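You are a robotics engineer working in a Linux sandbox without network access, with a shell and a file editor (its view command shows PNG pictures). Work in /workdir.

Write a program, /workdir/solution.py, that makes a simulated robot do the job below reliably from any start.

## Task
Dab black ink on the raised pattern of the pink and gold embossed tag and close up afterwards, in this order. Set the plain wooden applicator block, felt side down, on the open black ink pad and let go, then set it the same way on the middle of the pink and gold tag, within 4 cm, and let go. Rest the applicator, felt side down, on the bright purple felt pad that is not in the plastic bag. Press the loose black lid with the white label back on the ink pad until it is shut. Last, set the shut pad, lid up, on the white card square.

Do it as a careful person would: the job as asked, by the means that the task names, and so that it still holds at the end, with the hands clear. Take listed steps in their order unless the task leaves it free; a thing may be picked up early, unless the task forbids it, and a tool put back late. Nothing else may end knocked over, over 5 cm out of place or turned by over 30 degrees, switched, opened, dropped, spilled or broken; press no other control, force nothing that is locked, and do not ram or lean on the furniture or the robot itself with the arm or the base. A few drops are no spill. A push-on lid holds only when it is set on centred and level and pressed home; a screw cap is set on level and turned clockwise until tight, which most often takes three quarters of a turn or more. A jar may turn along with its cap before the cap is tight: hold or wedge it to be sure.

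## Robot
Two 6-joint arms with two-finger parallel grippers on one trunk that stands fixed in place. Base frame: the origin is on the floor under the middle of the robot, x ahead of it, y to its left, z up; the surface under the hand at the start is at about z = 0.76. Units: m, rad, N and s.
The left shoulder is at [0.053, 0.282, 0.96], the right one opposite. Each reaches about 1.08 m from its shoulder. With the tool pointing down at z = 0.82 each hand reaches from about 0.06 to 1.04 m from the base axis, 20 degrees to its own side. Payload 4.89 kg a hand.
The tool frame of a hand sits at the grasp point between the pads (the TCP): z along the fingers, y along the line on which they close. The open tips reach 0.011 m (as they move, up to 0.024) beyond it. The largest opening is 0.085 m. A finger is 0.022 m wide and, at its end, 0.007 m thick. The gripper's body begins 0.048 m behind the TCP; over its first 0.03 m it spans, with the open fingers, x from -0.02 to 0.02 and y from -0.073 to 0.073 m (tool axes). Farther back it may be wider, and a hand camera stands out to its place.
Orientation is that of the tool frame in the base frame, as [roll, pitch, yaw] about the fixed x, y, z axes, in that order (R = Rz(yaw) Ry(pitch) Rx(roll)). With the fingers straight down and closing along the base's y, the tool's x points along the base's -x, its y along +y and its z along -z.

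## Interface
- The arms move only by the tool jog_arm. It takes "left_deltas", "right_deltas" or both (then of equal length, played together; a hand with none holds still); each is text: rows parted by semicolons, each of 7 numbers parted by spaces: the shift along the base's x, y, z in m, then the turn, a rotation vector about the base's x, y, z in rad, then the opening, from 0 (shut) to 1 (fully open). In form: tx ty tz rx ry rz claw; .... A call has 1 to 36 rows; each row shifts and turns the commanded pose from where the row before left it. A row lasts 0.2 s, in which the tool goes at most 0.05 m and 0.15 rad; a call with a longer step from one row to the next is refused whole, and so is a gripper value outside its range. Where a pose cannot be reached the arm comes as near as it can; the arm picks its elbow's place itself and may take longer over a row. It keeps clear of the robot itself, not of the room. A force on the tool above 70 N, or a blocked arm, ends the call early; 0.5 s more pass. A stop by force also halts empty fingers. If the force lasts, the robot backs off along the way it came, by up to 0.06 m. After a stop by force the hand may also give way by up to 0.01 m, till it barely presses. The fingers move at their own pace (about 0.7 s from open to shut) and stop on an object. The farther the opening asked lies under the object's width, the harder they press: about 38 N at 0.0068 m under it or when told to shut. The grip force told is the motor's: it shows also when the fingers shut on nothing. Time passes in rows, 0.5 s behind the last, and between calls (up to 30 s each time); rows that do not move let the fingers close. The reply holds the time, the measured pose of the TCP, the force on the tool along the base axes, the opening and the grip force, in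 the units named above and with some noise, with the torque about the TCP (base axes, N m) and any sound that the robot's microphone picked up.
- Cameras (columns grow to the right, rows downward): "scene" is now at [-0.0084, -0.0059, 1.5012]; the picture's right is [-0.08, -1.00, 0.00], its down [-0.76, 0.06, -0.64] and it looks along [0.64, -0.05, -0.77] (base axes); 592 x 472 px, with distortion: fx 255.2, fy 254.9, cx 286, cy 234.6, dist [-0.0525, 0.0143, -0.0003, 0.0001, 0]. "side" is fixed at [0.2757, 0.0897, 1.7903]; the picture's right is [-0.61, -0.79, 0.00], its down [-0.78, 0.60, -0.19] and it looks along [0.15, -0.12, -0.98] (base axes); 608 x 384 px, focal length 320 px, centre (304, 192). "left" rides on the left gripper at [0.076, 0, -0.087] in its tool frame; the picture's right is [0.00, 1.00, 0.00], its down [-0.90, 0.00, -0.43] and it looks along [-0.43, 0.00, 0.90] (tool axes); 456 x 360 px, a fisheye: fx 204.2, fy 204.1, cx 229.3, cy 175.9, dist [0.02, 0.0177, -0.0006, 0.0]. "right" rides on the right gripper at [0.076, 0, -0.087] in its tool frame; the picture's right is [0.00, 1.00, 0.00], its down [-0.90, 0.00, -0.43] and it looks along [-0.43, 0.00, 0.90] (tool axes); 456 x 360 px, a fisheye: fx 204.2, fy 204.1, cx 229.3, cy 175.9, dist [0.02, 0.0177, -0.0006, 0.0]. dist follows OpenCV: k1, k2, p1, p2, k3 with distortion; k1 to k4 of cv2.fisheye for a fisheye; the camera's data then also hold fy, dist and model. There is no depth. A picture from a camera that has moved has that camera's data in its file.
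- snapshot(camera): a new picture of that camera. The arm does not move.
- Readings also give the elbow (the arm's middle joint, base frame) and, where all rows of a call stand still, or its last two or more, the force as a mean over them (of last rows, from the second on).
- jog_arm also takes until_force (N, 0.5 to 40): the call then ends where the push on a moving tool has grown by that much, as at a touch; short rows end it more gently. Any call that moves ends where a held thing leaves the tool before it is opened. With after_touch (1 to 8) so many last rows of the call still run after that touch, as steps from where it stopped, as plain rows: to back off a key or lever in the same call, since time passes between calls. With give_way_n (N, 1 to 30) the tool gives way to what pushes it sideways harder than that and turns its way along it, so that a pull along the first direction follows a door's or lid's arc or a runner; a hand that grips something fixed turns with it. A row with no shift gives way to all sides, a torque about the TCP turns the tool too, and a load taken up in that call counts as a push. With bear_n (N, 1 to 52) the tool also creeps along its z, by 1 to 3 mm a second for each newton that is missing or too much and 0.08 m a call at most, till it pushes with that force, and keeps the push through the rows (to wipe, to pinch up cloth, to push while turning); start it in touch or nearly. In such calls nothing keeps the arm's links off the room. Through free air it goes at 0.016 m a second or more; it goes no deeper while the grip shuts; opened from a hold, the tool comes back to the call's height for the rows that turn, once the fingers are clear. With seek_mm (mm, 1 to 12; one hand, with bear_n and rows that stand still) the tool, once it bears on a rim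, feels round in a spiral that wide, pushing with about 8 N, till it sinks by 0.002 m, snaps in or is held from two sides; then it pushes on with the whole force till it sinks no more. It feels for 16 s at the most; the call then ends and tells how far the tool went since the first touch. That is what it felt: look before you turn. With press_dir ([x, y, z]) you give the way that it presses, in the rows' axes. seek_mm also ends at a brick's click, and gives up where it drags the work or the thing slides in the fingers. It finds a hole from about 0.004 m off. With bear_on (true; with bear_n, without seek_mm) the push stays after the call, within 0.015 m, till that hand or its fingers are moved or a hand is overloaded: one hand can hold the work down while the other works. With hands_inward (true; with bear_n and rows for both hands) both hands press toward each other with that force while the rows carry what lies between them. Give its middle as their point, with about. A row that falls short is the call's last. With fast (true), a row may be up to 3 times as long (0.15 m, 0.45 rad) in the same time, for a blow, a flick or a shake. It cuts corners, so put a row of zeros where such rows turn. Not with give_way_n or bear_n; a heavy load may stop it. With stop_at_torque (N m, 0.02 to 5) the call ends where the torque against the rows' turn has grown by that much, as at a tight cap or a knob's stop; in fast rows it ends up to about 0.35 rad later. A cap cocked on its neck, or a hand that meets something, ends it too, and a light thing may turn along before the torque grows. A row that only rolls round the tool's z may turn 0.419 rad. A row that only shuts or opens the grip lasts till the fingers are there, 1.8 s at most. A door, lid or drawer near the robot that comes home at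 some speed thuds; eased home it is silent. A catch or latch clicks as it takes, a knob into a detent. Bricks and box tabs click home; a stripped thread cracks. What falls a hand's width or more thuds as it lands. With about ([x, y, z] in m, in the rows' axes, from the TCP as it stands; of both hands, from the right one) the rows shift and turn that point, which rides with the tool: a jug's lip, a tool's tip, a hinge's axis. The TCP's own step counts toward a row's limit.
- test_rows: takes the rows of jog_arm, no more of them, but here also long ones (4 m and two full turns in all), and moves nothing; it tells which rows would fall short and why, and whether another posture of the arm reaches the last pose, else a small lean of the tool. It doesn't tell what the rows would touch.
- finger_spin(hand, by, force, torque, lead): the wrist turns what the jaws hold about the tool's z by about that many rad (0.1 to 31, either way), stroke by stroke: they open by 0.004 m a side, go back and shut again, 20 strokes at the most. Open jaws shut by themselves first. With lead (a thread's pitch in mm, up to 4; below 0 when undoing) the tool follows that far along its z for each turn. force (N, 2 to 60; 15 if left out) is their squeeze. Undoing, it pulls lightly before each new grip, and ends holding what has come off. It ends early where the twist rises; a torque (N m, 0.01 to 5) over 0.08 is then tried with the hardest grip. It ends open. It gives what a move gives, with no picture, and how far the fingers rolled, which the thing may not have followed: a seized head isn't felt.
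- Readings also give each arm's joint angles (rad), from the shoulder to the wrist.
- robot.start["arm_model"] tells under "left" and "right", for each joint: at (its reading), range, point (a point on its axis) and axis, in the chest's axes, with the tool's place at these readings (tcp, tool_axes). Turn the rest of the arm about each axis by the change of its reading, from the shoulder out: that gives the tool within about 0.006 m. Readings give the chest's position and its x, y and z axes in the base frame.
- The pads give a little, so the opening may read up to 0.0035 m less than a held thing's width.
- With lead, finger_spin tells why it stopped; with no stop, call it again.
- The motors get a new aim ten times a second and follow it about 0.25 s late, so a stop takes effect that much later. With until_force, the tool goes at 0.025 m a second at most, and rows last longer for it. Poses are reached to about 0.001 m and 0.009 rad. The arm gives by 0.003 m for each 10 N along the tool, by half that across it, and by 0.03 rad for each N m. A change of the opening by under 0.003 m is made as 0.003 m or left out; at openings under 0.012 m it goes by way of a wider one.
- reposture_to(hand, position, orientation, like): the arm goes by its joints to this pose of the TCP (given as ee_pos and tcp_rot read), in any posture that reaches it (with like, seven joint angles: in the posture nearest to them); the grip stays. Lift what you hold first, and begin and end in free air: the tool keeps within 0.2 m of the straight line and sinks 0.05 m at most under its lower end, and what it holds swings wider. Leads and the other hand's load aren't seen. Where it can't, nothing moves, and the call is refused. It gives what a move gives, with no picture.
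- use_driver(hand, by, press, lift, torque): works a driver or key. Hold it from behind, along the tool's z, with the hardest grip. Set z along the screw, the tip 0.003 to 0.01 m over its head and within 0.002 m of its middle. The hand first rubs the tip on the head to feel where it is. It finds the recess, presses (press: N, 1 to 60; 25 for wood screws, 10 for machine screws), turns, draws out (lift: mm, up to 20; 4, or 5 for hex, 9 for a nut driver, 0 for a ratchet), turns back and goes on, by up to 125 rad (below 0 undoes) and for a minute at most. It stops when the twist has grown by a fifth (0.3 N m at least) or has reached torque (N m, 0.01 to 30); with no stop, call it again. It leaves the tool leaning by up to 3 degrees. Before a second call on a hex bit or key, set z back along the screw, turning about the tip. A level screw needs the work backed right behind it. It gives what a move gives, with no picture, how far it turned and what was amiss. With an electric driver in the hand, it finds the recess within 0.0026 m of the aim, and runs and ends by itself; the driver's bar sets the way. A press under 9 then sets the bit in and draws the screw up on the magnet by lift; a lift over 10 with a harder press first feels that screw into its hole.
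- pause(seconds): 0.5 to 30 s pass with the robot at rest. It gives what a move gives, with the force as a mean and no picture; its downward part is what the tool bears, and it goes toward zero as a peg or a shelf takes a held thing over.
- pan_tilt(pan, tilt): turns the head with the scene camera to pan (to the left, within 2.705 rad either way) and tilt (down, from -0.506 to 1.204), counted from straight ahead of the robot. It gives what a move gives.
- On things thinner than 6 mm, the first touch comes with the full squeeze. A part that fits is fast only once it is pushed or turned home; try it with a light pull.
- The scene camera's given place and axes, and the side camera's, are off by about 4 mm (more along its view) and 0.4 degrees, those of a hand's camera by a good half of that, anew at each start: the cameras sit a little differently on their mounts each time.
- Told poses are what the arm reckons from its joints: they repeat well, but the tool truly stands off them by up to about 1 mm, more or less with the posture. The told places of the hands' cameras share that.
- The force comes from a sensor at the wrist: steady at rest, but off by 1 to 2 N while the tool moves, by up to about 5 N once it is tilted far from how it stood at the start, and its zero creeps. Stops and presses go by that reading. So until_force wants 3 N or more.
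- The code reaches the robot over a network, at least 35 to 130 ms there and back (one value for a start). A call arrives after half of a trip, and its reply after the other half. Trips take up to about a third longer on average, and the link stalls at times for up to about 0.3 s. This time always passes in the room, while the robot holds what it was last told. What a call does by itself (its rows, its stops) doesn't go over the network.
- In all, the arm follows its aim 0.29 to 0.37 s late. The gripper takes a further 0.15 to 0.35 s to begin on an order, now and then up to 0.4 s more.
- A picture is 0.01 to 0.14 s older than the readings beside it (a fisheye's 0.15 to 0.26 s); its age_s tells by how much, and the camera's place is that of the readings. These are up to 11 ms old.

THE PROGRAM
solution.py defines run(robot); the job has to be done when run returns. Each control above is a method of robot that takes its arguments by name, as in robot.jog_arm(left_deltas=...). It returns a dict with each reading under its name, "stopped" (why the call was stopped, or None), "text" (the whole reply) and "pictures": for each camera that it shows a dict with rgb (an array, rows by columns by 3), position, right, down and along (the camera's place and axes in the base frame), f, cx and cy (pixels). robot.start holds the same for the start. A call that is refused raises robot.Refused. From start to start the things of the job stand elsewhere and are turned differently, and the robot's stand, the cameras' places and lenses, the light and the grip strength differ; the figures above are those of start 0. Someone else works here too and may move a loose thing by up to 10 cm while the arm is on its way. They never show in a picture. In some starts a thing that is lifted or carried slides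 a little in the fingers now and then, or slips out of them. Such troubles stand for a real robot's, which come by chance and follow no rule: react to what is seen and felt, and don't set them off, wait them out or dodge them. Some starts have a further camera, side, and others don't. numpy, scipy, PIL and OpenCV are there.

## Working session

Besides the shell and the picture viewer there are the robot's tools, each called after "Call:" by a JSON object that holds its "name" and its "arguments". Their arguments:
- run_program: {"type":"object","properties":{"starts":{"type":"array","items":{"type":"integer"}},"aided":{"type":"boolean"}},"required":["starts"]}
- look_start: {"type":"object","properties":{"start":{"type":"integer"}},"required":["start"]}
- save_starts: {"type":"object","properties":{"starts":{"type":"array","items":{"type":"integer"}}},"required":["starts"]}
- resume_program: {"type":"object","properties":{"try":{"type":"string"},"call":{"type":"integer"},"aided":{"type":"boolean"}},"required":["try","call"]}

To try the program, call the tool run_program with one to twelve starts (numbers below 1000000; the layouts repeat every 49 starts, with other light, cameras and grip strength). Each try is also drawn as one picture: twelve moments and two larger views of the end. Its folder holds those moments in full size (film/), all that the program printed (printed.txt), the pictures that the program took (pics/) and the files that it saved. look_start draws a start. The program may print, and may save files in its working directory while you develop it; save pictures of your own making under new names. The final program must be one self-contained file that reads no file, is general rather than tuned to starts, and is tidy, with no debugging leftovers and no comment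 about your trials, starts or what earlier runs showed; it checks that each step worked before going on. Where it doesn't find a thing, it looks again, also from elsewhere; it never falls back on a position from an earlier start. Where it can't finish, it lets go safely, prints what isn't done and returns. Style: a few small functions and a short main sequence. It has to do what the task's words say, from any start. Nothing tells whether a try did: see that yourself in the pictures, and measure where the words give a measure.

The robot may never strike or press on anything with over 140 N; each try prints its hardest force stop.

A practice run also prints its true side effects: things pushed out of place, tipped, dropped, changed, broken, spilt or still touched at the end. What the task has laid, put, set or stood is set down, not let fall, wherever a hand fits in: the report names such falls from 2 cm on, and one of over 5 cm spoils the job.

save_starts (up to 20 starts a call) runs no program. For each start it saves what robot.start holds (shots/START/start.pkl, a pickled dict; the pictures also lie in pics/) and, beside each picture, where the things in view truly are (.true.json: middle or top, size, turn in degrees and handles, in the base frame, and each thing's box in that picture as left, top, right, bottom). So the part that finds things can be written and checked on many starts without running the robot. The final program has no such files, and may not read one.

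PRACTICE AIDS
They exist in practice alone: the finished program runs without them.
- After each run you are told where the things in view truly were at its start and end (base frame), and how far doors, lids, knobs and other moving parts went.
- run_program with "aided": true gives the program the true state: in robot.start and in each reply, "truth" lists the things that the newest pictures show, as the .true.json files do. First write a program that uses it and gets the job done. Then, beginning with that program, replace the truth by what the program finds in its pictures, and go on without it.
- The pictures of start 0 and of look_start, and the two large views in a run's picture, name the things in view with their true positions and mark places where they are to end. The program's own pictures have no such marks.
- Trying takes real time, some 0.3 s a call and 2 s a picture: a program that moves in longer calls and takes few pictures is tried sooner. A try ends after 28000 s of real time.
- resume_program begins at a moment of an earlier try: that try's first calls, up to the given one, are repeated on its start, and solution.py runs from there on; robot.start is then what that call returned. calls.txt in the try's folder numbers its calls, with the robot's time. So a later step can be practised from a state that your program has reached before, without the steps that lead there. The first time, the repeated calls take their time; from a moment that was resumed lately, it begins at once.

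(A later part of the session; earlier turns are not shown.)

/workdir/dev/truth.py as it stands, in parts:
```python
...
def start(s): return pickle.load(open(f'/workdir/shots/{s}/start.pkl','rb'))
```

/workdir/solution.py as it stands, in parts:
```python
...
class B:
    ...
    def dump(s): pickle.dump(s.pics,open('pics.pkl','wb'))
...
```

Call:
{"name": "run_program", "arguments": {"starts": [2], "aided": true}}

```text
start 2: the program ran to its end; ended at 168 s after 133 calls; force stops 0; side effects: black pad/cap is still touched; picture: runs/006_start2/film.png
truly, at the start (base frame, m): wooden ink applicator middle [0.702, 0.139, 0.773], turned 78.0 degrees; black ink pad middle [0.613, -0.16, 0.768], turned -141.0 degrees; inked embossed tag middle [0.31, 0.179, 0.761], turned -153.0 degrees; purple felt pad middle [0.866, 0.124, 0.761], its own corners [[0.841, 0.131, 0.761], [0.866, 0.103, 0.761], [0.886, 0.113, 0.761], [0.868, 0.147, 0.761]], 100% lying open; white mount board square middle [0.447, -0.208, 0.761], turned -172.0 degrees; press lever middle [0.818, -0.385, 0.997], turned to -0.0 degrees (shut 0.0, open 80.0); upper die middle [0.762, -0.385, 0.848], slid to -0.0 (shut 0.0, open 0.038); fluted lid middle [0.621, 0.339, 0.78], turned -120.0 degrees; embossing powder jar middle [0.621, 0.339, 0.771], turned -120.0 degrees; embossing press middle [0.77, -0.385, 0.837], turned -90.0 degrees; stained craft sheet middle [0.698, 0.125, 0.761], its own corners [[0.552, 0.226, 0.76], [0.566, 0.006, 0.76], [0.844, 0.024, 0.76], [0.83, 0.244, 0.76]], 100% lying open; ink pad lid middle [0.42, 0.0, 0.766], turned -90.0 degrees; smooth foil tag middle [0.78, -0.211, 0.761], turned -94.0 degrees; green felt pad middle [0.744, 0.335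, 0.77], its own corners [[0.723, 0.345, 0.766], [0.739, 0.313, 0.771], [0.764, 0.323, 0.774], [0.751, 0.357, 0.77]], 100% lying open; speckled grey felt pad middle [0.776, 0.245, 0.762], its own corners [[0.753, 0.261, 0.761], [0.754, 0.232, 0.762], [0.798, 0.23, 0.762], [0.798, 0.258, 0.761]], 100% lying open; clean felt pad middle [0.745, 0.327, 0.763], its own corners [[0.735, 0.348, 0.762], [0.721, 0.326, 0.764], [0.755, 0.307, 0.765], [0.77, 0.328, 0.762]], 100% lying open
truly, at the end (base frame, m): wooden ink applicator middle [0.702, 0.139, 0.773], turned 78.0 degrees; black ink pad middle [0.613, -0.16, 0.768], turned -139.0 degrees; inked embossed tag middle [0.31, 0.179, 0.761], turned -153.0 degrees; purple felt pad middle [0.866, 0.124, 0.761], its own corners [[0.841, 0.131, 0.761], [0.866, 0.103, 0.761], [0.886, 0.113, 0.761], [0.868, 0.147, 0.761]], 100% lying open; white mount board square middle [0.447, -0.208, 0.761], turned -172.0 degrees; ink pad lid middle [0.613, -0.16, 0.789], turned -142.0 degrees; embossed silver tag middle [0.755, -0.099, 0.761], turned -82.0 degrees; smooth foil tag middle [0.78, -0.211, 0.761], turned -94.0 degrees; fluted lid middle [0.621, 0.339, 0.78], turned -120.0 degrees; upper die middle [0.762, -0.385, 0.848], slid to -0.0 (shut 0.0, open 0.038); embossing powder jar middle [0.621, 0.339, 0.771], turned -120.0 degrees; embossing press middle [0.77, -0.385, 0.837], turned -90.0 degrees; stained craft sheet middle [0.698, 0.125, 0.761], its own corners [[0.552, 0.226, 0.76], [0.566, 0.006, 0.76], [0.844, 0.024, 0.76], [0.83, 0.244, 0.76]], 100% lying open; green felt pad middle [0.744, 0.335, 0.77], its own corners [[0.723, 0.345, 0.766], [0.739, 0.313, 0.771], [0.764, 0.323, 0.774], [0.751, 0.357, 0.77]], 100%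 lying open; speckled grey felt pad middle [0.776, 0.245, 0.762], its own corners [[0.753, 0.261, 0.761], [0.754, 0.232, 0.762], [0.798, 0.23, 0.762], [0.798, 0.258, 0.761]], 100% lying open; clean felt pad middle [0.745, 0.327, 0.763], its own corners [[0.735, 0.348, 0.762], [0.721, 0.326, 0.764], [0.755, 0.307, 0.765], [0.77, 0.328, 0.762]], 100% lying open
truly, parts that move: press lever turns from 0 (shut) to 80 (open) degrees: -0 at the start, -0 to -0 on the way, -0 at the end; upper die slides from 0 (shut) to 38 (open) mm: -0 at the start, -0 to -0 on the way, -0 at the end
661 32.6 ['stopped in row 15 (right hand): the force on the tool change']
RESULT 0 0 -1.5 0.7921
r 2 {} -> 150.6 [0.6131, -0.1597, 0.8037] [3.138, -0.001, -2.456] [0.0, 0.0, 0.1] [0.01, 0.0, 0.0] 0.0661 32.5 []
   TRUE ink pad lid {'centre': [0.613, -0.16, 0.789], 'yaw': -141.0, 'tilt': 0, 'foot_top_z': [0.782, 0.795]}
   TRUE black ink pad {'centre': [0.613, -0.16, 0.768], 'yaw': -139.0, 'tilt': 0, 'foot_top_z': [0.76, 0.776]}
TRY 0 0 3
r 1 {} -> 151.7 [0.6131, -0.1595, 0.8036] [-3.138, 0.002, -2.372] [0.2, 0.4, -0.2] [-0.06, 0.03, -0.02] 0.0661 32.5 []
r 1 {} -> 152.7 [0.613, -0.1609, 0.8024] [-3.138, 0.002, -2.373] [-0.3, 0.2, -0.2] [-0.04, -0.04, 0.0] 0.0661 33.4 []
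r 1 {} -> 153.6 [0.6131, -0.1596, 0.8033] [3.136, -0.004, -2.372] [-0.3, 0.3, -0.4] [-0.05, -0.04, -0.01] 0.0661 32.5 []
r 1 {} -> 154.6 [0.6133, -0.1596, 0.8033] [-3.138, 0.002, -2.372] [0.1, 0.0, -0.5] [0.01, 0.0, 0.0] 0.0661 32.5 []
r 20 {'until_force': 4} -> 158.1 [0.613, -0.1598, 0.7921] [-3.14, 0.002, -2.372] [0.1, 0.3, 0.9] [-0.07, 0.01, 0.02] 0.0661 32.5 ['stopped in row 14 (right hand): the force on the tool change']
RESULT 0 0 3 0.7921
r 2 {} -> 159.2 [0.613, -0.1597, 0.8034] [-3.14, 0.002, -2.372] [-0.2, 1.0, -0.8] [-0.14, -0.04, 0.0] 0.0661 32.9 []
   TRUE ink pad lid {'centre': [0.613, -0.16, 0.789], 'yaw': -136.0, 'tilt': 0, 'foot_top_z': [0.782, 0.795]}
   TRUE black ink pad {'centre': [0.613, -0.16, 0.768], 'yaw': -139.0, 'tilt': 0, 'foot_top_z': [0.76, 0.776]}
TRY 0 0 -3
r 1 {} -> 160.3 [0.6127, -0.161, 0.8033] [-3.14, 0.002, -2.484] [-0.5, 0.1, 0.3] [-0.02, -0.06, 0.01] 0.0661 32.3 []
r 1 {} -> 161.3 [0.6129, -0.16, 0.8035] [3.136, -0.003, -2.473] [-0.3, 0.4, 0.0] [-0.07, -0.06, 0.0] 0.0661 33.0 []
r 1 {} -> 162.2 [0.6131, -0.1599, 0.8033] [-3.138, 0.004, -2.484] [-0.4, 0.3, 0.5] [-0.06, -0.07, 0.01] 0.0661 32.8 []
r 1 {} -> 163.2 [0.6131, -0.1599, 0.8024] [-3.14, 0.002, -2.482] [-0.2, 0.1, 0.1] [-0.01, -0.02, 0.0] 0.0661 32.5 []
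r 20 {'until_force': 4} -> 166.6 [0.6129, -0.1597, 0.792] [-3.14, -0.002, -2.481] [-0.3, -0.2, 1.1] [-0.01, -0.06, 0.03] 0.0661 32.7 ['stopped in row 14 (right hand): the force on the tool change']
RESULT 0 0 -3 0.792
r 2 {} -> 167.7 [0.6129, -0.1597, 0.8036] [-3.14, 0.0, -2.481] [-0.1, 0.0, -0.7] [0.0, -0.02, 0.0] 0.0661 32.8 []
   TRUE ink pad lid {'centre': [0.613, -0.16, 0.789], 'yaw': -142.0, 'tilt': 0, 'foot_top_z': [0.783, 0.795]}
   TRUE black ink pad {'centre': [0.613, -0.16, 0.768], 'yaw': -139.0, 'tilt': 0, 'foot_top_z': [0.76, 0.776]}
```

```bash
cd /workdir; grep -E "RESULT|TRUE black|until_force" runs/006_start2/printed.txt | cut -c1-140
```

```text
r 20 {'until_force': 4} -> 19.5 [0.6134, -0.1598, 0.7907] [-3.135, -0.002, -2.466] [-0.4, 0.6, 1.2] [-0.05, -0.07, 0.0] 0.0661 32.7 ['stoppe
RESULT 0 0 0 0.7907
   TRUE black ink pad {'centre': [0.614, -0.16, 0.768], 'yaw': -141.0, 'tilt': 0, 'foot_top_z': [0.76, 0.776]}
r 20 {'until_force': 4} -> 28.4 [0.6143, -0.16, 0.7906] [3.138, 0.0, -2.466] [0.4, 0.9, 1.7] [-0.12, 0.04, -0.01] 0.0661 33.3 ['stopped in r
RESULT 1 0 0 0.7906
   TRUE black ink pad {'centre': [0.615, -0.16, 0.768], 'yaw': -141.0, 'tilt': 0, 'foot_top_z': [0.76, 0.776]}
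r 20 {'until_force': 4} -> 37.1 [0.6144, -0.1598, 0.7905] [-3.134, -0.002, -2.459] [0.1, 0.7, 1.3] [-0.06, -0.01, 0.01] 0.0661 33.4 ['stoppe
RESULT -1 0 0 0.7905
   TRUE black ink pad {'centre': [0.615, -0.16, 0.768], 'yaw': -141.0, 'tilt': 0, 'foot_top_z': [0.76, 0.776]}
r 20 {'until_force': 4} -> 45.9 [0.6164, -0.1583, 0.792] [-3.14, -0.007, -2.464] [0.0, 0.3, 1.2] [-0.03, 0.03, -0.01] 0.0661 32.9 ['stopped 
RESULT 2 0 0 0.792
   TRUE black ink pad {'centre': [0.615, -0.16, 0.768], 'yaw': -141.0, 'tilt': 0, 'foot_top_z': [0.76, 0.776]}
r 20 {'until_force': 4} -> 54.4 [0.6136, -0.1606, 0.7903] [-3.139, -0.005, -2.466] [0.3, 0.7, 1.0] [-0.09, 0.04, 0.0] 0.0661 33.0 ['stopped 
RESULT -2 0 0 0.7903
   TRUE black ink pad {'centre': [0.614, -0.161, 0.768], 'yaw': -141.0, 'tilt': 0, 'foot_top_z': [0.76, 0.776]}
r 20 {'until_force': 4} -> 63.0 [0.6162, -0.1583, 0.7921] [3.14, 0.0, -2.456] [0.1, 0.2, 1.4] [-0.04, 0.0, 0.01] 0.0661 32.4 ['stopped in ro
RESULT 3 0 0 0.7921
   TRUE black ink pad {'centre': [0.614, -0.161, 0.768], 'yaw': -141.0, 'tilt': 0, 'foot_top_z': [0.76, 0.776]}
r 20 {'until_force': 4} -> 71.6 [0.6113, -0.1633, 0.7919] [-3.14, -0.003, -2.466] [0.0, -0.4, 1.5] [0.07, -0.01, -0.01] 0.0661 33.0 ['stoppe
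RESULT -3 0 0 0.7919
   TRUE black ink pad {'centre': [0.614, -0.161, 0.768], 'yaw': -141.0, 'tilt': 0, 'foot_top_z': [0.76, 0.776]}
r 20 {'until_force': 4} -> 80.4 [0.6189, -0.1586, 0.792] [3.142, -0.004, -2.456] [0.6, 0.2, 0.9] [-0.03, 0.05, 0.02] 0.0661 32.6 ['stopped i
RESULT 5 0 0 0.792
   TRUE black ink pad {'centre': [0.614, -0.161, 0.768], 'yaw': -141.0, 'tilt': 0, 'foot_top_z': [0.76, 0.776]}
r 20 {'until_force': 4} -> 87.9 [0.6201, -0.1567, 0.7977] [3.136, 0.002, -2.466] [0.0, 0.5, 0.7] [-0.1, 0.02, 0.01] 0.0661 32.3 ['stopped in
RESULT 8 0 0 0.7977
   TRUE black ink pad {'centre': [0.614, -0.161, 0.768], 'yaw': -141.0, 'tilt': 0, 'foot_top_z': [0.76, 0.776]}
r 20 {'until_force': 4} -> 97.1 [0.6128, -0.1601, 0.7908] [3.138, 0.0, -2.464] [0.1, 1.1, 1.4] [-0.13, 0.0, 0.0] 0.0661 32.7 ['stopped in ro
RESULT 0 1 0 0.7908
   TRUE black ink pad {'centre': [0.613, -0.16, 0.768], 'yaw': -140.0, 'tilt': 0, 'foot_top_z': [0.76, 0.776]}
r 20 {'until_force': 4} -> 105.8 [0.6133, -0.1609, 0.7907] [3.138, 0.0, -2.438] [0.6, 0.5, 2.2] [-0.05, 0.08, 0.0] 0.0661 32.6 ['stopped in 
RESULT 0 -1 0 0.7907
   TRUE black ink pad {'centre': [0.614, -0.161, 0.768], 'yaw': -140.0, 'tilt': 0, 'foot_top_z': [0.76, 0.776]}
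r 20 {'until_force': 4} -> 114.8 [0.6128, -0.16, 0.7905] [-3.14, 0.005, -2.445] [0.1, 0.4, 1.5] [-0.06, 0.01, 0.01] 0.0661 32.3 ['stopped in
RESULT 0 2 0 0.7905
   TRUE black ink pad {'centre': [0.613, -0.16, 0.768], 'yaw': -139.0, 'tilt': 0, 'foot_top_z': [0.76, 0.776]}
r 20 {'until_force': 4} -> 123.4 [0.6145, -0.1614, 0.7919] [3.135, 0.0, -2.419] [0.5, 0.1, 1.4] [-0.02, 0.07, 0.01] 0.0661 32.1 ['stopped in
RESULT 0 -2 0 0.7919
   TRUE black ink pad {'centre': [0.613, -0.16, 0.768], 'yaw': -139.0, 'tilt': 0, 'foot_top_z': [0.76, 0.776]}
r 20 {'until_force': 4} -> 131.9 [0.6103, -0.1565, 0.7921] [3.138, 0.0, -2.428] [0.5, 0.0, 1.5] [-0.05, 0.1, 0.01] 0.0661 32.7 ['stopped in 
RESULT 0 4 0 0.7921
   TRUE black ink pad {'centre': [0.613, -0.16, 0.768], 'yaw': -139.0, 'tilt': 0, 'foot_top_z': [0.76, 0.776]}
r 20 {'until_force': 4} -> 140.9 [0.6126, -0.1605, 0.7908] [3.141, 0.007, -2.401] [0.3, 0.4, 1.9] [-0.05, 0.06, 0.01] 0.0661 33.0 ['stopped 
RESULT 0 0 1.5 0.7908
   TRUE black ink pad {'centre': [0.613, -0.16, 0.768], 'yaw': -139.0, 'tilt': 0, 'foot_top_z': [0.76, 0.776]}
r 20 {'until_force': 4} -> 149.5 [0.6134, -0.1597, 0.7921] [3.14, -0.003, -2.456] [-0.1, -0.2, 1.0] [0.01, -0.04, 0.01] 0.0661 32.6 ['stoppe
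RESULT 0 0 -1.5 0.7921
   TRUE black ink pad {'centre': [0.613, -0.16, 0.768], 'yaw': -139.0, 'tilt': 0, 'foot_top_z': [0.76, 0.776]}
r 20 {'until_force': 4} -> 158.1 [0.613, -0.1598, 0.7921] [-3.14, 0.002, -2.372] [0.1, 0.3, 0.9] [-0.07, 0.01, 0.02] 0.0661 32.5 ['stopped i
RESULT 0 0 3 0.7921
   TRUE black ink pad {'centre': [0.613, -0.16, 0.768], 'yaw': -139.0, 'tilt': 0, 'foot_top_z': [0.76, 0.776]}
r 20 {'until_force': 4} -> 166.6 [0.6129, -0.1597, 0.792] [-3.14, -0.002, -2.481] [-0.3, -0.2, 1.1] [-0.01, -0.06, 0.03] 0.0661 32.7 ['stopp
RESULT 0 0 -3 0.792
   TRUE black ink pad {'centre': [0.613, -0.16, 0.768], 'yaw': -139.0, 'tilt': 0, 'foot_top_z': [0.76, 0.776]}
```

```bash
cd /workdir; cat > dev/aided1.py <<'E'
import numpy as np, cv2, pickle, itertools
from scipy.spatial.transform import Rotation as Rot
TABLE=0.76
def rot(yaw,tilt=0.):
    return Rot.from_euler('yz',[-tilt,yaw]).as_matrix()@np.diag([-1.,1,-1])
def wrap(a,p=2*np.pi): return (a+p/2)%p-p/2
def tip(w): return 0.011+0.055*(np.sqrt(1-((w/2-0.005)/0.057)**2)-0.753)
def fk(m,q):
    R=np.eye(3);t=np.array([0,0,0.96]);ax=[];pt=[]
    for a,p,q0,qi in zip(m['axis'],m['point'],m['at'],q):
        a=np.array(a);p=np.array(p)
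        ax.append(R@a);pt.append(R@p+t)
        Ri=cv2.Rodrigues(a*(qi-q0))[0]
        t=t+R@(p-Ri@p);R=R@Ri
    return R@m['tcp']+t,R@np.array(m['tool_axes']).T,np.array(ax),np.array(pt)
def ik(m,pose):
    q=np.array(m['at'],float);lo,hi=np.array(m['range']).T; R=rot(*pose[3:])
    for i in range(40):
        p1,R1,ax,pt=fk(m,q)
        e=np.r_[pose[:3]-p1,0.3*cv2.Rodrigues(R@R1.T)[0].ravel()]
        if np.linalg.norm(e)<5e-4: return q
        J=np.c_[np.cross(ax,p1-pt),0.3*ax].T
        dq=J.T@np.linalg.solve(J@J.T+1e-4*np.eye(6),e)
        q=np.clip(q+dq*min(1,0.5/np.abs(dq).max()),lo,hi)
class Arm:
    def __init__(s,w,name):
        s.w=w;s.name=name;s.model=w.robot.start['arm_model'][name];s.claw=1.
        s.side=1 if name=='left' else -1
        s.cmd=s.measured()
    def measured(s):
        o=s.w.last; R=Rot.from_euler('xyz',o[s.name+'_tcp_rot']).as_matrix()
        yaw=np.arctan2(-R[0,1],R[1,1]); tilt=np.arcsin(-R[2,0])
        return np.r_[o[s.name+'_ee_pos'],yaw,tilt]
    def width(s): return s.w.last[s.name+'_gripper_width']
    def can(s,pose):
        q=ik(s.model,np.array(pose,float))
        return q is not None and 0.2<q[3]<2.8 and abs(q[6])<2.3 and abs(q[5]-np.pi/2)<1.1
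    def jog(s,rows,**k):
        txt=';'.join(' '.join('%.6f'%v for v in [*r,s.claw]) for r in rows)
        o=s.w.note(s.w.robot.jog_arm(**{s.name+'_deltas':txt},**k)); h=s.name
        extra=[l[:110] for l in o['text'].split('\n') if not l.startswith(('left_','right_','t:','chest','head','left joints','right joints'))]
        print(' ',h[0],len(rows),k,'->',o['t'],o[h+'_ee_pos'],np.round(np.degrees(s.measured()[3:]),1),o[h+'_wrist_force'],o[h+'_gripper_width'],o[h+'_gripper_force'],extra)
        return o
    def move(s,*goals,step=0.04,**k):
        path=[s.cmd]
        for g in goals:
            g=np.array(g,float);a=path[-1];d=g-a
            n=max(1,int(np.ceil(max(np.linalg.norm(d[:3])/step,np.linalg.norm(d[3:])/0.14))))
            path+=[a+d*(i+1)/n for i in range(n)]
        for i in range(0,len(path)-1,36):
            seg=path[i:i+37]
            rows=[np.r_[b[:3]-a[:3],Rot.from_matrix(rot(*b[3:])@rot(*a[3:]).T).as_rotvec()] for a,b in zip(seg,seg[1:])]
            o=s.jog(rows,**k); s.cmd=seg[-1]
            if o['stopped']:
                m=s.measured()
                if 'row\'s line' in o['stopped'] and np.allclose(seg[0][[0,1,3,4]],seg[-1][[0,1,3,4]]): s.cmd=np.r_[seg[0][:2],m[2],seg[0][3:]]
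                else: s.cmd=m
                break
        if np.linalg.norm(s.cmd[:3]-s.measured()[:3])>0.003: print('  OFF',s.cmd,s.measured())
        return o
    def at(s,z): return np.r_[s.cmd[:2],z,s.cmd[3:]]
    def grip(s,w): s.claw=min(1,w/0.085); return s.jog([np.zeros(6)])
    def park(s):
        g=[0.36,0.52*s.side,1.0,0,0]
        if np.linalg.norm(s.cmd-g)>0.01:
            s.claw=1; s.move(s.at(max(s.cmd[2],0.92)),g)
APP,PAD,TAG,FELT,LID,CARD='wooden ink applicator','black ink pad','inked embossed tag','purple felt pad','ink pad lid','white mount board square'
class World:
    def __init__(s,robot):
        s.robot=robot;s.last=robot.start;s.T={};s.pics=[];s.note(robot.start)
        s.arms=[Arm(s,'left'),Arm(s,'right')]
    def note(s,o):
        for t in o.get('truth') or []:
            n=t['name']
            if n in s.T and np.linalg.norm(np.subtract(t['centre'],s.T[n]['centre']))>0.003 and n!='clean felt pad':
                print('MOVED',n,s.T[n]['centre'],s.T[n].get('yaw'),'->',t['centre'],t.get('yaw'),t.get('tilt'))
            s.T[n]=t
        if 'left_ee_pos' in o: s.last=o
        return o
    def snap(s,c,tag):
        o=s.note(s.robot.snapshot(camera=c)); print('  snap',c,tag)
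        s.pics.append((tag,c,o['pictures'][c],{k:v for k,v in s.last.items() if k not in('pictures','truth','arm_model')},{n:t for n,t in s.T.items() if n in(APP,PAD,TAG,FELT,LID,CARD)},[t['name'] for t in o['truth']]))
    def pose(s,n):
        if n==LID and n not in s.T:
            f=s.T[FELT]['centre']; return np.array([f[0]-0.446,f[1]-0.124,np.pi/2])
        t=s.T[n]
        if n==FELT:
            c=np.array(t['own_corners']); d=c[1]-c[0]; yaw=np.arctan2(d[1],d[0])
        else: yaw=np.radians(t['yaw'])+(np.pi/2 if n==TAG else 0)
        return np.r_[t['centre'][:2],yaw]
    def use(s,arm):
        for a in s.arms:
            if a is not arm: a.park()
SIZE={APP:(0.056,0.036),LID:(0.096,0.066),PAD:(0.096,0.066)}
def grasp_pose(xy,yaw,tilt,width,foot,clear):
    z=rot(yaw,tilt)[:,2]
    up=0.008
    pt=np.r_[xy,foot+clear+0.011*np.sin(tilt)+up*np.cos(tilt)]
    return np.r_[pt-z*(tip(width)-up),yaw,tilt]
def plan(w,thing,src,dst,foot,top,carry):
    opts=[]
    clear=0.005 if thing==APP else 0.003
    for arm in w.arms:
        base=np.array([0.06,0.42*arm.side])
        rs=np.arctan2(*(src[:2]-base)[::-1]); rd=np.arctan2(*(dst[:2]-base)[::-1])
        for k in range(4):
            if thing!=APP and k%2: continue
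            width=SIZE[thing][1-k%2]
            for dev in ((0,-.2,.2) if thing==APP else (0,)):
              y0=rs+wrap(src[2]+k*np.pi/2+dev-rs)
              for m in range(12 if thing==APP else 4):
                off=m*np.pi/6 if thing==APP else m*np.pi/2
                mis=abs(wrap(off,np.pi))
                if thing==LID and mis>0.1: continue
                if thing==PAD: mis=0
                y1=rd+wrap(dst[2]+k*np.pi/2+off-rd)
                for tilt in np.radians(np.arange(0,51,5)):
                    cost=6*tilt+0.6*(k%2)+5*abs(dev)+0.5*mis+0.3*(abs(y0-rs)**2+abs(y1-rd)**2)+2*(np.linalg.norm(src[:2]-base)+np.linalg.norm(dst[:2]-base))
                    opts.append((cost,arm,width,y0,y1,tilt))
    opts.sort(key=lambda o:o[0]); memo={}
    def can(arm,p):
        key=(arm.name,*np.round(p,4))
        if key not in memo: memo[key]=arm.can(p)
        return memo[key]
    for cost,arm,width,y0,y1,tilt in opts:
        a=grasp_pose(src[:2],y0,tilt,width,foot,clear); b=grasp_pose(dst[:2],y1,tilt,width,top,clear)
        if can(arm,a) and can(arm,b): return arm,width,a,b
def view(w,arm,p,yaw,tag):
    base=np.array([0.06,0.42*arm.side]); d=p[:2]-base; r=np.arctan2(d[1],d[0]); d/=np.linalg.norm(d)
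    for back,tilt,y in [(0,0,yaw),(0,0,r),(0.03,0.15,r),(0.06,0.15,r),(0.09,.2,r),(0.12,.2,r),(0.15,.2,r)]:
        g=np.r_[p[:2]-back*d,0.88,y,tilt]
        if arm.can(g): break
    arm.claw=1
    arm.move(arm.at(max(arm.cmd[2],0.88)),g); w.snap(arm.name,tag)
def transfer(w,thing,target,tag):
    top={PAD:TABLE+(0.016 if thing==APP else 0.009),TAG:TABLE+0.001,FELT:TABLE+0.003,CARD:TABLE+0.002}[target]
    for attempt in range(6):
        print('TRANSFER',thing,target,attempt)
        w.snap('scene',tag+':scene')
        def replan():
            foot=w.T[thing]['foot_top_z'][0]-(0.003 if thing==APP else 0) if thing in w.T else TABLE
            return (*plan(w,thing,w.pose(thing),w.pose(target),foot,top,0),foot)
        arm,width,a,b,foot=replan(); w.use(arm)
        view(w,arm,w.pose(target),b[3],tag+':target')
        view(w,arm,w.pose(thing),a[3],tag+':thing')
        arm2,width,a,b,foot=replan()
        if arm2 is not arm: continue
        print('PLAN',arm.name,width,np.round(a,3),np.round(b,3),w.T[thing].get('tilt'))
        p0=w.pose(thing)
        arm.claw=min(1,(width+0.016)/0.085)
        arm.move(np.r_[a[:2],0.88,a[3:]],a+[0,0,0.035,0,0]); w.snap(arm.name,tag+':hover')
        if np.linalg.norm(w.pose(thing)[:2]-p0[:2])>0.004: continue
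        o=arm.move(a,step=0.005,until_force=6)
        if o['stopped']: print('BLOCKED'); arm.move(arm.at(0.88)); continue
        arm.grip(0); w.snap(arm.name,tag+':grip')
        if abs(arm.width()-width)>0.004: print('MISS'); arm.grip(0.085); arm.move(arm.at(0.88)); continue
        zc=a[2]-foot+TABLE+0.035
        o=arm.move(arm.at(zc),np.r_[b[:2],zc,b[3:]],step=0.025)
        w.snap(arm.name,tag+':over')
        t=w.T[thing]; print('HELD',t['centre'],t['yaw'],t['tilt'],'exp z',foot)
        if arm.width()<width-0.005: print('LOST'); arm.grip(0.085); arm.move(arm.at(0.88)); continue
        d=w.pose(target)-w.pose(thing)
        if np.linalg.norm(d[:2])>0.003 or thing==LID:
            print('CORR',d); b[:2]+=d[:2]
            if thing==LID: b[3]+=wrap(d[2],np.pi)
            arm.move(np.r_[b[:2],zc,b[3:]],step=0.025)
        o=arm.move(arm.at(b[2]-0.006),step=0.002,until_force=3.5); print('TOUCH',arm.measured()[2]-b[2])
        if thing==LID:
            o=arm.move(arm.at(arm.cmd[2]-0.014),step=0.0007,until_force=25); print('PRESS',arm.measured()[2]-b[2], 'snap' in o['text'])
        arm.grip(width+0.016); arm.move(arm.at(0.86)); arm.grip(0.085); w.snap(arm.name,tag+':after')
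        d=w.pose(target)-w.pose(thing); print('RESULT',d[:2],w.T[thing]['tilt'],w.T[thing]['foot_top_z'])
        if np.linalg.norm(d[:2])<0.012: return True
def run(robot):
    w=World(robot)
    try:
        for a in w.arms: a.park()
        w.note(robot.pan_tilt(pan=0.0,tilt=0.85))
        for th,ta,tag in ((APP,PAD,'1'),(APP,TAG,'2'),(APP,FELT,'3'),(LID,PAD,'4'),(PAD,CARD,'5')):
            if not transfer(w,th,ta,tag): print('FAILED',tag); break
        for a in w.arms: a.park()
        w.snap('scene','end')
    finally:
        pickle.dump(w.pics,open('pics.pkl','wb'))
E
cp dev/aided1.py solution.py
```

```text
(no output)
```

Call:
{"name": "run_program", "arguments": {"starts": [0,26,39], "aided": true}}

```text
start 0: the program ran to its end; ended at 147 s after 94 calls; force stops 0; side effects: craft sheet was pushed out of place; picture: runs/007_start0/film.png
truly, at the start (base frame, m): wooden ink applicator middle [0.812, 0.012, 0.773], turned 178.0 degrees; black ink pad middle [0.627, -0.2, 0.768], turned 170.0 degrees; inked embossed tag middle [0.319, 0.15, 0.761], turned 138.0 degrees; purple felt pad middle [0.866, 0.124, 0.761], its own corners [[0.841, 0.131, 0.761], [0.866, 0.103, 0.761], [0.886, 0.113, 0.761], [0.868, 0.147, 0.761]], 100% lying open; white mount board square middle [0.389, -0.217, 0.761], turned -55.0 degrees; fluted lid middle [0.621, 0.339, 0.78], turned -120.0 degrees; embossing powder jar middle [0.621, 0.339, 0.771], turned -120.0 degrees; press lever middle [0.818, -0.385, 0.997], turned to -0.0 degrees (shut 0.0, open 80.0); upper die middle [0.762, -0.385, 0.848], slid to -0.0 (shut 0.0, open 0.038); green felt pad middle [0.744, 0.335, 0.77], its own corners [[0.723, 0.345, 0.766], [0.739, 0.313,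 0.771], [0.764, 0.323, 0.774], [0.751, 0.357, 0.77]], 100% lying open; foil tape roll middle [0.706, 0.397, 0.768], turned -90.0 degrees; tan felt pad middle [0.74, 0.337, 0.767], its own corners [[0.722, 0.353, 0.763], [0.734, 0.316, 0.768], [0.757, 0.323, 0.771], [0.749, 0.359, 0.766]], 100% lying open; stained craft sheet middle [0.698, 0.125, 0.76], its own corners [[0.552, 0.226, 0.76], [0.566, 0.006, 0.76], [0.844, 0.024, 0.763], [0.83, 0.244, 0.76]], 100% lying open; clean felt pad middle [0.745, 0.327, 0.763], its own corners [[0.735, 0.348, 0.762], [0.721, 0.326, 0.764], [0.755, 0.307, 0.765], [0.77, 0.328, 0.762]], 100% lying open; clean felt pad middle [0.752, 0.329, 0.767], its own corners [[0.742, 0.343, 0.764], [0.739, 0.314, 0.766], [0.762, 0.314, 0.769], [0.767, 0.344, 0.769]], 100% lying open; magenta felt pad middle [0.757, 0.359, 0.765], its own corners [[0.748, 0.372, 0.762], [0.735, 0.352, 0.762], [0.767, 0.344, 0.767], [0.779, 0.367, 0.768]], 100% lying open
truly, at the end (base frame, m): wooden ink applicator middle [0.867, 0.103, 0.776], turned -143.0 degrees; black ink pad middle [0.388, -0.217, 0.77], turned -145.0 degrees; inked embossed tag middle [0.319, 0.15, 0.761], turned 138.0 degrees; purple felt pad middle [0.866, 0.102, 0.761], its own corners [[0.856, 0.078, 0.761], [0.887, 0.1, 0.761], [0.88, 0.12, 0.761], [0.844, 0.107, 0.761]], 100% lying open; white mount board square middle [0.389, -0.217, 0.761], turned -55.0 degrees; ink pad lid middle [0.388, -0.217, 0.777], turned -145.0 degrees; fluted lid middle [0.621, 0.339, 0.78], turned -120.0 degrees; embossing powder jar middle [0.621, 0.339, 0.771], turned -120.0 degrees; foil tape roll middle [0.706, 0.397, 0.768], turned -90.0 degrees
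truly, parts that move: press lever turns from 0 (shut) to 80 (open) degrees: -0 at the start, -0 to -0 on the way, -0 at the end; upper die slides from 0 (shut) to 38 (open) mm: -0 at the start, -0 to -0 on the way, -0 at the end; heat tool switch slides from 0 (shut) to 10 (open) mm: 0 at the start, 0 to 0 on the way, 0 at the end
w ']
TOUCH 0.00010829562794012482
  r 21 {'until_force': 25} -> 118.5 [0.6275, -0.1988, 0.7884] [-10.   -0.2] [0.0, 0.0, 2.8] 0.0661 37.8 ['heard: snap', 'stopped in row 19 (right hand): the force on the tool changed by as much as was asked; the commanded pose now ']
PRESS -0.001091704372059854 True
  r 1 {} -> 119.8 [0.6265, -0.1988, 0.7873] [-10.   -0.2] [-0.5, -0.6, 1.5] 0.0821 0.0 []
  r 2 {} -> 120.8 [0.6265, -0.1989, 0.8592] [-10.   -0.2] [-0.3, -0.2, 0.1] 0.0821 0.1 []
  r 1 {} -> 122.3 [0.6265, -0.1987, 0.8595] [-10.   -0.2] [0.2, -0.2, 0.3] 0.0847 0.0 []
  snap right 4:after
RESULT [0. 0.] 0 [0.768, 0.781]
TRANSFER black ink pad white mount board square 0
  snap scene 5:scene
  r 7 {} -> 124.5 [0.3883, -0.2172, 0.8791] [35.2  0.1] [-0.2, -0.4, 0.7] 0.0847 0.0 []
  snap right 5:target
  r 7 {} -> 126.8 [0.6269, -0.1994, 0.8796] [-10.1  -0.1] [-0.5, -0.2, -0.5] 0.0847 0.0 []
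  snap right 5:thing
PLAN right 0.066 [ 0.627 -0.199  0.78  -0.175  0.   ] [ 0.389 -0.217  0.782  0.611  0.   ] 0
  r 3 {} -> 128.1 [0.6269, -0.1995, 0.8153] [-10.1  -0.2] [-0.7, -0.6, 0.3] 0.0821 0.1 []
  snap right 5:hover
  r 8 {'until_force': 6} -> 130.4 [0.627, -0.1996, 0.7796] [-10.1  -0.2] [-0.1, -1.0, 0.7] 0.0821 0.0 []
  r 1 {} -> 132.5 [0.627, -0.1996, 0.7798] [-10.1  -0.2] [0.0, -0.8, 0.8] 0.0661 37.6 []
  snap right 5:grip
MOVED black ink pad [0.627, -0.2, 0.768] 170.0 -> [0.388, -0.217, 0.803] -145.0 0
MOVED ink pad lid [0.627, -0.2, 0.775] 170.0 -> [0.388, -0.217, 0.809] -146.0 0
  r 12 {} -> 135.6 [0.3885, -0.2172, 0.8147] [34.7  0.1] [-1.1, -0.5, -0.8] 0.0661 37.3 []
  snap right 5:over
HELD [0.388, -0.217, 0.803] -145.0 0 exp z 0.76
MOVED black ink pad [0.388, -0.217, 0.803] -145.0 -> [0.388, -0.217, 0.77] -145.0 0
MOVED ink pad lid [0.388, -0.217, 0.809] -146.0 -> [0.388, -0.217, 0.776] -146.0 0
  r 20 {'until_force': 3.5} -> 140.1 [0.3888, -0.2171, 0.7817] [34.7 -0.1] [-0.2, -0.6, 1.0] 0.0661 37.3 ['stopped in row 19 (right hand): the force on the tool changed by as much as was asked; the commanded pose now ']
TOUCH -0.0007917043720598871
  r 1 {} -> 141.4 [0.3887, -0.2171, 0.7818] [35.2 -0. ] [0.0, -1.1, 0.3] 0.0821 0.0 []
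  r 2 {} -> 142.4 [0.3891, -0.2172, 0.8605] [35.1  0.1] [-0.1, -0.7, 0.2] 0.0821 0.1 []
  r 1 {} -> 144.0 [0.388, -0.2172, 0.8605] [35.1 -0. ] [-0.8, -0.5, -0.7] 0.0853 0.1 []
  snap right 5:after
RESULT [0.001 0.   ] 0 [0.762, 0.778]
  r 10 {} -> 146.7 [0.3599, -0.5207, 1.0004] [ 0.1 -0.3] [-0.1, -0.5, -0.2] 0.0853 0.0 []
  snap scene end

start 26: the program ran to its end; ended at 163 s after 94 calls; force stops 0; side effects: none; picture: runs/007_start26/film.png
truly, at the start (base frame, m): wooden ink applicator middle [1.023, -0.032, 0.773], turned -4.0 degrees; black ink pad middle [0.684, -0.214, 0.768], turned 99.0 degrees; inked embossed tag middle [0.507, 0.289, 0.761], turned -161.0 degrees; purple felt pad middle [0.916, 0.124, 0.761], its own corners [[0.891, 0.131, 0.761], [0.916, 0.103, 0.761], [0.936, 0.113, 0.761], [0.918, 0.147, 0.761]], 100% lying open; white mount board square middle [0.542, -0.234, 0.761], turned 8.0 degrees; fluted lid middle [0.671, 0.339, 0.78], turned -120.0 degrees; embossing powder jar middle [0.671, 0.339, 0.771], turned -120.0 degrees; foil tape roll middle [0.756, 0.397, 0.768], turned -90.0 degrees; green felt pad middle [0.794, 0.335, 0.77], its own corners [[0.773, 0.345, 0.766], [0.789, 0.313, 0.771], [0.814, 0.323, 0.774], [0.801, 0.357, 0.77]], 100% lying open; tan felt pad middle [0.79, 0.337, 0.767], its own corners [[0.772, 0.353, 0.763], [0.784, 0.316, 0.768], [0.807, 0.323, 0.771], [0.799, 0.359, 0.766]], 100% lying open; clean felt pad middle [0.795, 0.327, 0.763], its own corners [[0.785, 0.348, 0.762], [0.771, 0.326, 0.764], [0.805, 0.306, 0.765], [0.82, 0.328, 0.762]], 100% lying open; clean felt pad middle [0.802, 0.329, 0.767], its own corners [[0.792, 0.343, 0.764], [0.789, 0.314, 0.766],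 [0.812, 0.314, 0.769], [0.817, 0.344, 0.769]], 100% lying open; press lever middle [0.868, -0.385, 0.997], turned to -0.0 degrees (shut 0.0, open 80.0); magenta felt pad middle [0.807, 0.359, 0.765], its own corners [[0.798, 0.372, 0.762], [0.785, 0.352, 0.762], [0.817, 0.344, 0.767], [0.829, 0.366, 0.768]], 100% lying open; upper die middle [0.812, -0.385, 0.848], slid to -0.0 (shut 0.0, open 0.038); clear plastic bag middle [0.843, 0.36, 0.766]
truly, at the end (base frame, m): wooden ink applicator middle [0.914, 0.122, 0.776], turned 132.0 degrees; black ink pad middle [0.543, -0.234, 0.77], turned 8.0 degrees; inked embossed tag middle [0.507, 0.289, 0.761], turned -161.0 degrees; purple felt pad middle [0.917, 0.125, 0.761], its own corners [[0.892, 0.131, 0.761], [0.918, 0.103, 0.761], [0.937, 0.114, 0.761], [0.918, 0.147, 0.761]], 100% lying open; white mount board square middle [0.542, -0.234, 0.761], turned 8.0 degrees; ink pad lid middle [0.543, -0.234, 0.777], turned -172.0 degrees; fluted lid middle [0.671, 0.339, 0.78], turned -120.0 degrees; embossing powder jar middle [0.671, 0.339, 0.771], turned -120.0 degrees
truly, parts that move: press lever turns from 0 (shut) to 80 (open) degrees: -0 at the start, -0 to -0 on the way, -0 at the end; upper die slides from 0 (shut) to 38 (open) mm: -0 at the start, -0 to -0 on the way, -0 at the end; heat tool switch slides from 0 (shut) to 10 (open) mm: 0 at the start, 0 to 0 on the way, 0 at the end
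   -0.213       0.7752     -1.41371669  0.        ] [ 6.84700000e-01 -2.15000000e-01  7.84500000e-01 -1.41758906e+00
  1.00000000e-03]
PRESS -0.004991704372059869 True
  l 1 {} -> 123.6 [0.6846, -0.2149, 0.7848] [-81.2   0.1] [-0.1, -0.8, 0.5] 0.0825 0.1 []
  l 3 {} -> 125.0 [0.6837, -0.2141, 0.8591] [-81.2   0.2] [-0.4, -0.4, -0.6] 0.0825 0.0 []
  l 1 {} -> 126.7 [0.6838, -0.2142, 0.8593] [-81.2   0.1] [0.0, -0.2, -0.9] 0.0851 0.0 []
  snap left 4:after
RESULT [0. 0.] 0 [0.768, 0.781]
TRANSFER black ink pad white mount board square 0
  snap scene 5:scene
  l 23 {} -> 132.4 [0.3579, 0.5182, 0.9984] [0.1 0.2] [-0.8, 0.1, -0.4] 0.0851 0.1 []
  OFF [0.36 0.52 1.   0.   0.  ] [0.3579     0.5182     0.9984     0.00157028 0.004     ]
  r 10 {} -> 136.1 [0.5427, -0.233, 0.8806] [8.2 0.2] [0.0, -0.2, 0.4] 0.0851 0.0 []
  snap right 5:target
  r 13 {} -> 140.6 [0.6842, -0.2131, 0.8812] [98.8  0.1] [-0.1, 0.3, 0.0] 0.0851 0.1 []
  snap right 5:thing
PLAN right 0.066 [ 0.684 -0.214  0.78   1.728  0.   ] [ 0.542 -0.234  0.782  0.14   0.   ] 0
  r 3 {} -> 142.1 [0.6844, -0.213, 0.8158] [99.3  0.1] [0.1, 0.4, 0.3] 0.0821 0.3 []
  snap right 5:hover
  r 8 {'until_force': 6} -> 144.6 [0.6842, -0.2124, 0.781] [99.3  0.1] [0.1, 0.5, 0.4] 0.0821 0.1 []
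  r 1 {} -> 146.7 [0.6842, -0.2124, 0.7811] [99.3  0.1] [0.2, 0.3, 0.4] 0.0661 22.6 []
  snap right 5:grip
MOVED black ink pad [0.685, -0.214, 0.768] 99.0 -> [0.542, -0.234, 0.803] 8.0 0
MOVED ink pad lid [0.685, -0.214, 0.775] -81.0 -> [0.542, -0.234, 0.809] -172.0 0
  r 14 {} -> 150.4 [0.5421, -0.2334, 0.8154] [8.3 0.1] [0.6, 0.2, -0.2] 0.0661 23.1 []
  snap right 5:over
HELD [0.542, -0.234, 0.803] 8.0 0 exp z 0.76
MOVED black ink pad [0.542, -0.234, 0.803] 8.0 -> [0.543, -0.234, 0.77] 8.0 0
MOVED ink pad lid [0.542, -0.234, 0.809] -172.0 -> [0.543, -0.234, 0.776] -172.0 0
  r 20 {'until_force': 3.5} -> 155.1 [0.5429, -0.2332, 0.7827] [8.4 0. ] [0.1, 0.0, 1.0] 0.0661 22.6 ['stopped in row 20 (right hand): the force on the tool changed by as much as was asked; the commanded pose now ']
TOUCH 0.0002082956279401138
  r 1 {} -> 156.6 [0.5429, -0.2332, 0.7827] [8.4 0.1] [-0.1, 0.0, 0.4] 0.0825 0.1 []
  r 2 {} -> 157.8 [0.5424, -0.2333, 0.8595] [8.4 0.1] [-0.2, 0.2, -0.3] 0.0825 0.1 []
  r 1 {} -> 159.5 [0.5425, -0.2332, 0.8598] [8.  0.1] [0.0, 0.0, -0.4] 0.0851 0.1 []
  snap right 5:after
RESULT [-0.001  0.   ] 0 [0.762, 0.778]
  r 11 {} -> 162.6 [0.3603, -0.5185, 1.0004] [0.  0.1] [0.3, 0.5, -0.2] 0.0851 0.1 []
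  snap scene end

start 39: the program ran to its end; ended at 179 s after 107 calls; force stops 0; side effects: none; picture: runs/007_start39/film.png
truly, at the start (base frame, m): wooden ink applicator middle [1.028, 0.043, 0.773], turned 165.0 degrees; black ink pad middle [0.557, -0.308, 0.768], turned -20.0 degrees; inked embossed tag middle [0.531, 0.356, 0.761], turned 50.0 degrees; purple felt pad middle [0.916, 0.074, 0.761], its own corners [[0.891, 0.081, 0.761], [0.916, 0.053, 0.761], [0.936, 0.063, 0.761], [0.918, 0.097, 0.761]], 100% lying open; white mount board square middle [0.359, -0.258, 0.761], turned 156.0 degrees; fluted lid middle [0.671, 0.289, 0.78], turned -120.0 degrees; embossing powder jar middle [0.671, 0.289, 0.771], turned -120.0 degrees; foil tape roll middle [0.756, 0.347, 0.768], turned -90.0 degrees; green felt pad middle [0.794, 0.285, 0.77], its own corners [[0.773, 0.295, 0.766], [0.789, 0.263, 0.771], [0.813, 0.273, 0.774], [0.801, 0.307, 0.77]], 100% lying open; tan felt pad middle [0.79, 0.287, 0.767], its own corners [[0.772, 0.303, 0.763], [0.784, 0.266, 0.768], [0.807, 0.273, 0.771], [0.799, 0.309, 0.766]], 100% lying open; clean felt pad middle [0.802, 0.279, 0.767], its own corners [[0.792, 0.293, 0.764], [0.789, 0.264, 0.766], [0.812, 0.264, 0.769], [0.817, 0.294, 0.769]], 100% lying open; clean felt pad middle [0.795, 0.277, 0.763], its own corners [[0.785, 0.298, 0.762], [0.771, 0.276, 0.764], [0.805, 0.256, 0.765], [0.82, 0.278, 0.762]], 100% lying open; magenta felt pad middle [0.807, 0.309, 0.765], its own corners [[0.798, 0.322, 0.762], [0.785, 0.302, 0.762], [0.817, 0.294, 0.767], [0.829, 0.316, 0.768]], 100% lying open; press lever middle [0.868, -0.435, 0.997], turned to -0.0 degrees (shut 0.0, open 80.0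); clear plastic bag middle [0.843, 0.31, 0.766]; violet felt pad middle [0.844, 0.291, 0.767], its own corners [[0.823, 0.306, 0.77], [0.82, 0.276, 0.767], [0.865, 0.275, 0.765], [0.868, 0.307, 0.768]], 100% lying open
truly, at the end (base frame, m): wooden ink applicator middle [0.918, 0.075, 0.776], turned 133.0 degrees; black ink pad middle [0.359, -0.257, 0.77], turned 66.0 degrees; inked embossed tag middle [0.531, 0.356, 0.761], turned 50.0 degrees; purple felt pad middle [0.915, 0.073, 0.761], its own corners [[0.89, 0.079, 0.761], [0.916, 0.052, 0.761], [0.935, 0.063, 0.761], [0.916, 0.096, 0.761]], 100% lying open; white mount board square middle [0.359, -0.258, 0.761], turned 156.0 degrees; ink pad lid middle [0.359, -0.257, 0.777], turned -114.0 degrees; fluted lid middle [0.671, 0.289, 0.78], turned -120.0 degrees; embossing powder jar middle [0.671, 0.289, 0.771], turned -120.0 degrees
truly, parts that move: press lever turns from 0 (shut) to 80 (open) degrees: -0 at the start, -0 to -0 on the way, -0 at the end; upper die slides from 0 (shut) to 38 (open) mm: -0 at the start, -0 to -0 on the way, -0 at the end; heat tool switch slides from 0 (shut) to 10 (open) mm: 0 at the start, 0 to 0 on the way, 0 at the end
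0.2] [1.1, 0.0, -0.2] 0.0659 31.7 []
  snap right 5:grip
MOVED black ink pad [0.557, -0.308, 0.768] -20.0 -> [0.534, -0.308, 0.768] -6.0 0
MOVED ink pad lid [0.557, -0.308, 0.775] 160.0 -> [0.534, -0.308, 0.775] 174.0 0
  r 13 {} -> 148.9 [0.4929, -0.2921, 0.8146] [ 7.5 -0. ] [1.1, -0.1, 0.2] 0.0 21.1 ['stopped in row 6 (right hand): the held thing left the tool; the commanded pose is now the measured one']
  snap right 5:over
HELD [0.534, -0.308, 0.768] -6.0 0 exp z 0.76
LOST
  r 1 {} -> 150.9 [0.4928, -0.292, 0.815] [7.5 0.1] [1.4, -0.4, -0.8] 0.0853 0.0 []
  r 2 {} -> 152.1 [0.4925, -0.292, 0.8798] [7.5 0.1] [0.7, 1.0, -0.3] 0.0853 0.1 []
TRANSFER black ink pad white mount board square 1
  snap scene 5:scene
  r 9 {} -> 154.8 [0.3592, -0.2581, 0.88] [66. -0.] [0.9, -0.1, -0.1] 0.0853 0.0 []
  snap right 5:target
  r 10 {} -> 157.6 [0.5339, -0.3081, 0.8805] [-6.1 -0.2] [0.0, -0.2, -0.2] 0.0853 0.0 []
  snap right 5:thing
PLAN right 0.066 [ 0.534 -0.308  0.78  -0.105  0.   ] [ 0.359 -0.258  0.782  1.152  0.   ] 0
  r 3 {} -> 159.0 [0.5337, -0.3082, 0.8162] [-6.1 -0.2] [0.9, 0.2, -0.2] 0.0824 0.0 []
  snap right 5:hover
  r 8 {'until_force': 6} -> 161.4 [0.5339, -0.3082, 0.7803] [-6.1 -0.2] [0.2, 0.2, -0.3] 0.0824 0.2 []
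  r 1 {} -> 163.5 [0.5338, -0.3082, 0.7801] [-6.2 -0.2] [0.4, 0.1, 0.0] 0.0659 31.3 []
  snap right 5:grip
MOVED black ink pad [0.534, -0.308, 0.768] -6.0 -> [0.359, -0.257, 0.803] 66.0 0
MOVED ink pad lid [0.534, -0.308, 0.775] 174.0 -> [0.359, -0.257, 0.809] -114.0 0
  r 11 {} -> 166.6 [0.3588, -0.2577, 0.815] [65.9 -0.1] [0.7, -0.3, -1.2] 0.0659 31.4 []
  snap right 5:over
HELD [0.359, -0.257, 0.803] 66.0 0 exp z 0.76
MOVED black ink pad [0.359, -0.257, 0.803] 66.0 -> [0.359, -0.257, 0.77] 66.0 0
MOVED ink pad lid [0.359, -0.257, 0.809] -114.0 -> [0.359, -0.257, 0.776] -114.0 0
  r 20 {'until_force': 3.5} -> 171.2 [0.3593, -0.2574, 0.782] [65.9 -0.2] [0.9, 0.4, 0.8] 0.0659 31.8 ['stopped in row 20 (right hand): the force on the tool changed by as much as was asked; the commanded pose now ']
TOUCH -0.0004917043720598091
  r 1 {} -> 172.6 [0.3592, -0.2574, 0.782] [65.9 -0.1] [0.7, 0.6, 0.3] 0.0821 0.1 []
  r 2 {} -> 173.8 [0.3591, -0.2574, 0.8598] [65.9 -0.1] [0.4, -0.1, -0.5] 0.0821 0.1 []
  r 1 {} -> 175.4 [0.3592, -0.2574, 0.8599] [65.9 -0.1] [0.5, 0.1, -0.5] 0.0853 0.0 []
  snap right 5:after
RESULT [ 0.    -0.001] 0 [0.762, 0.778]
  r 11 {} -> 178.5 [0.3599, -0.5199, 1.0005] [-0.2 -0.1] [0.1, 0.5, 0.1] 0.0853 0.0 []
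  snap scene end
```

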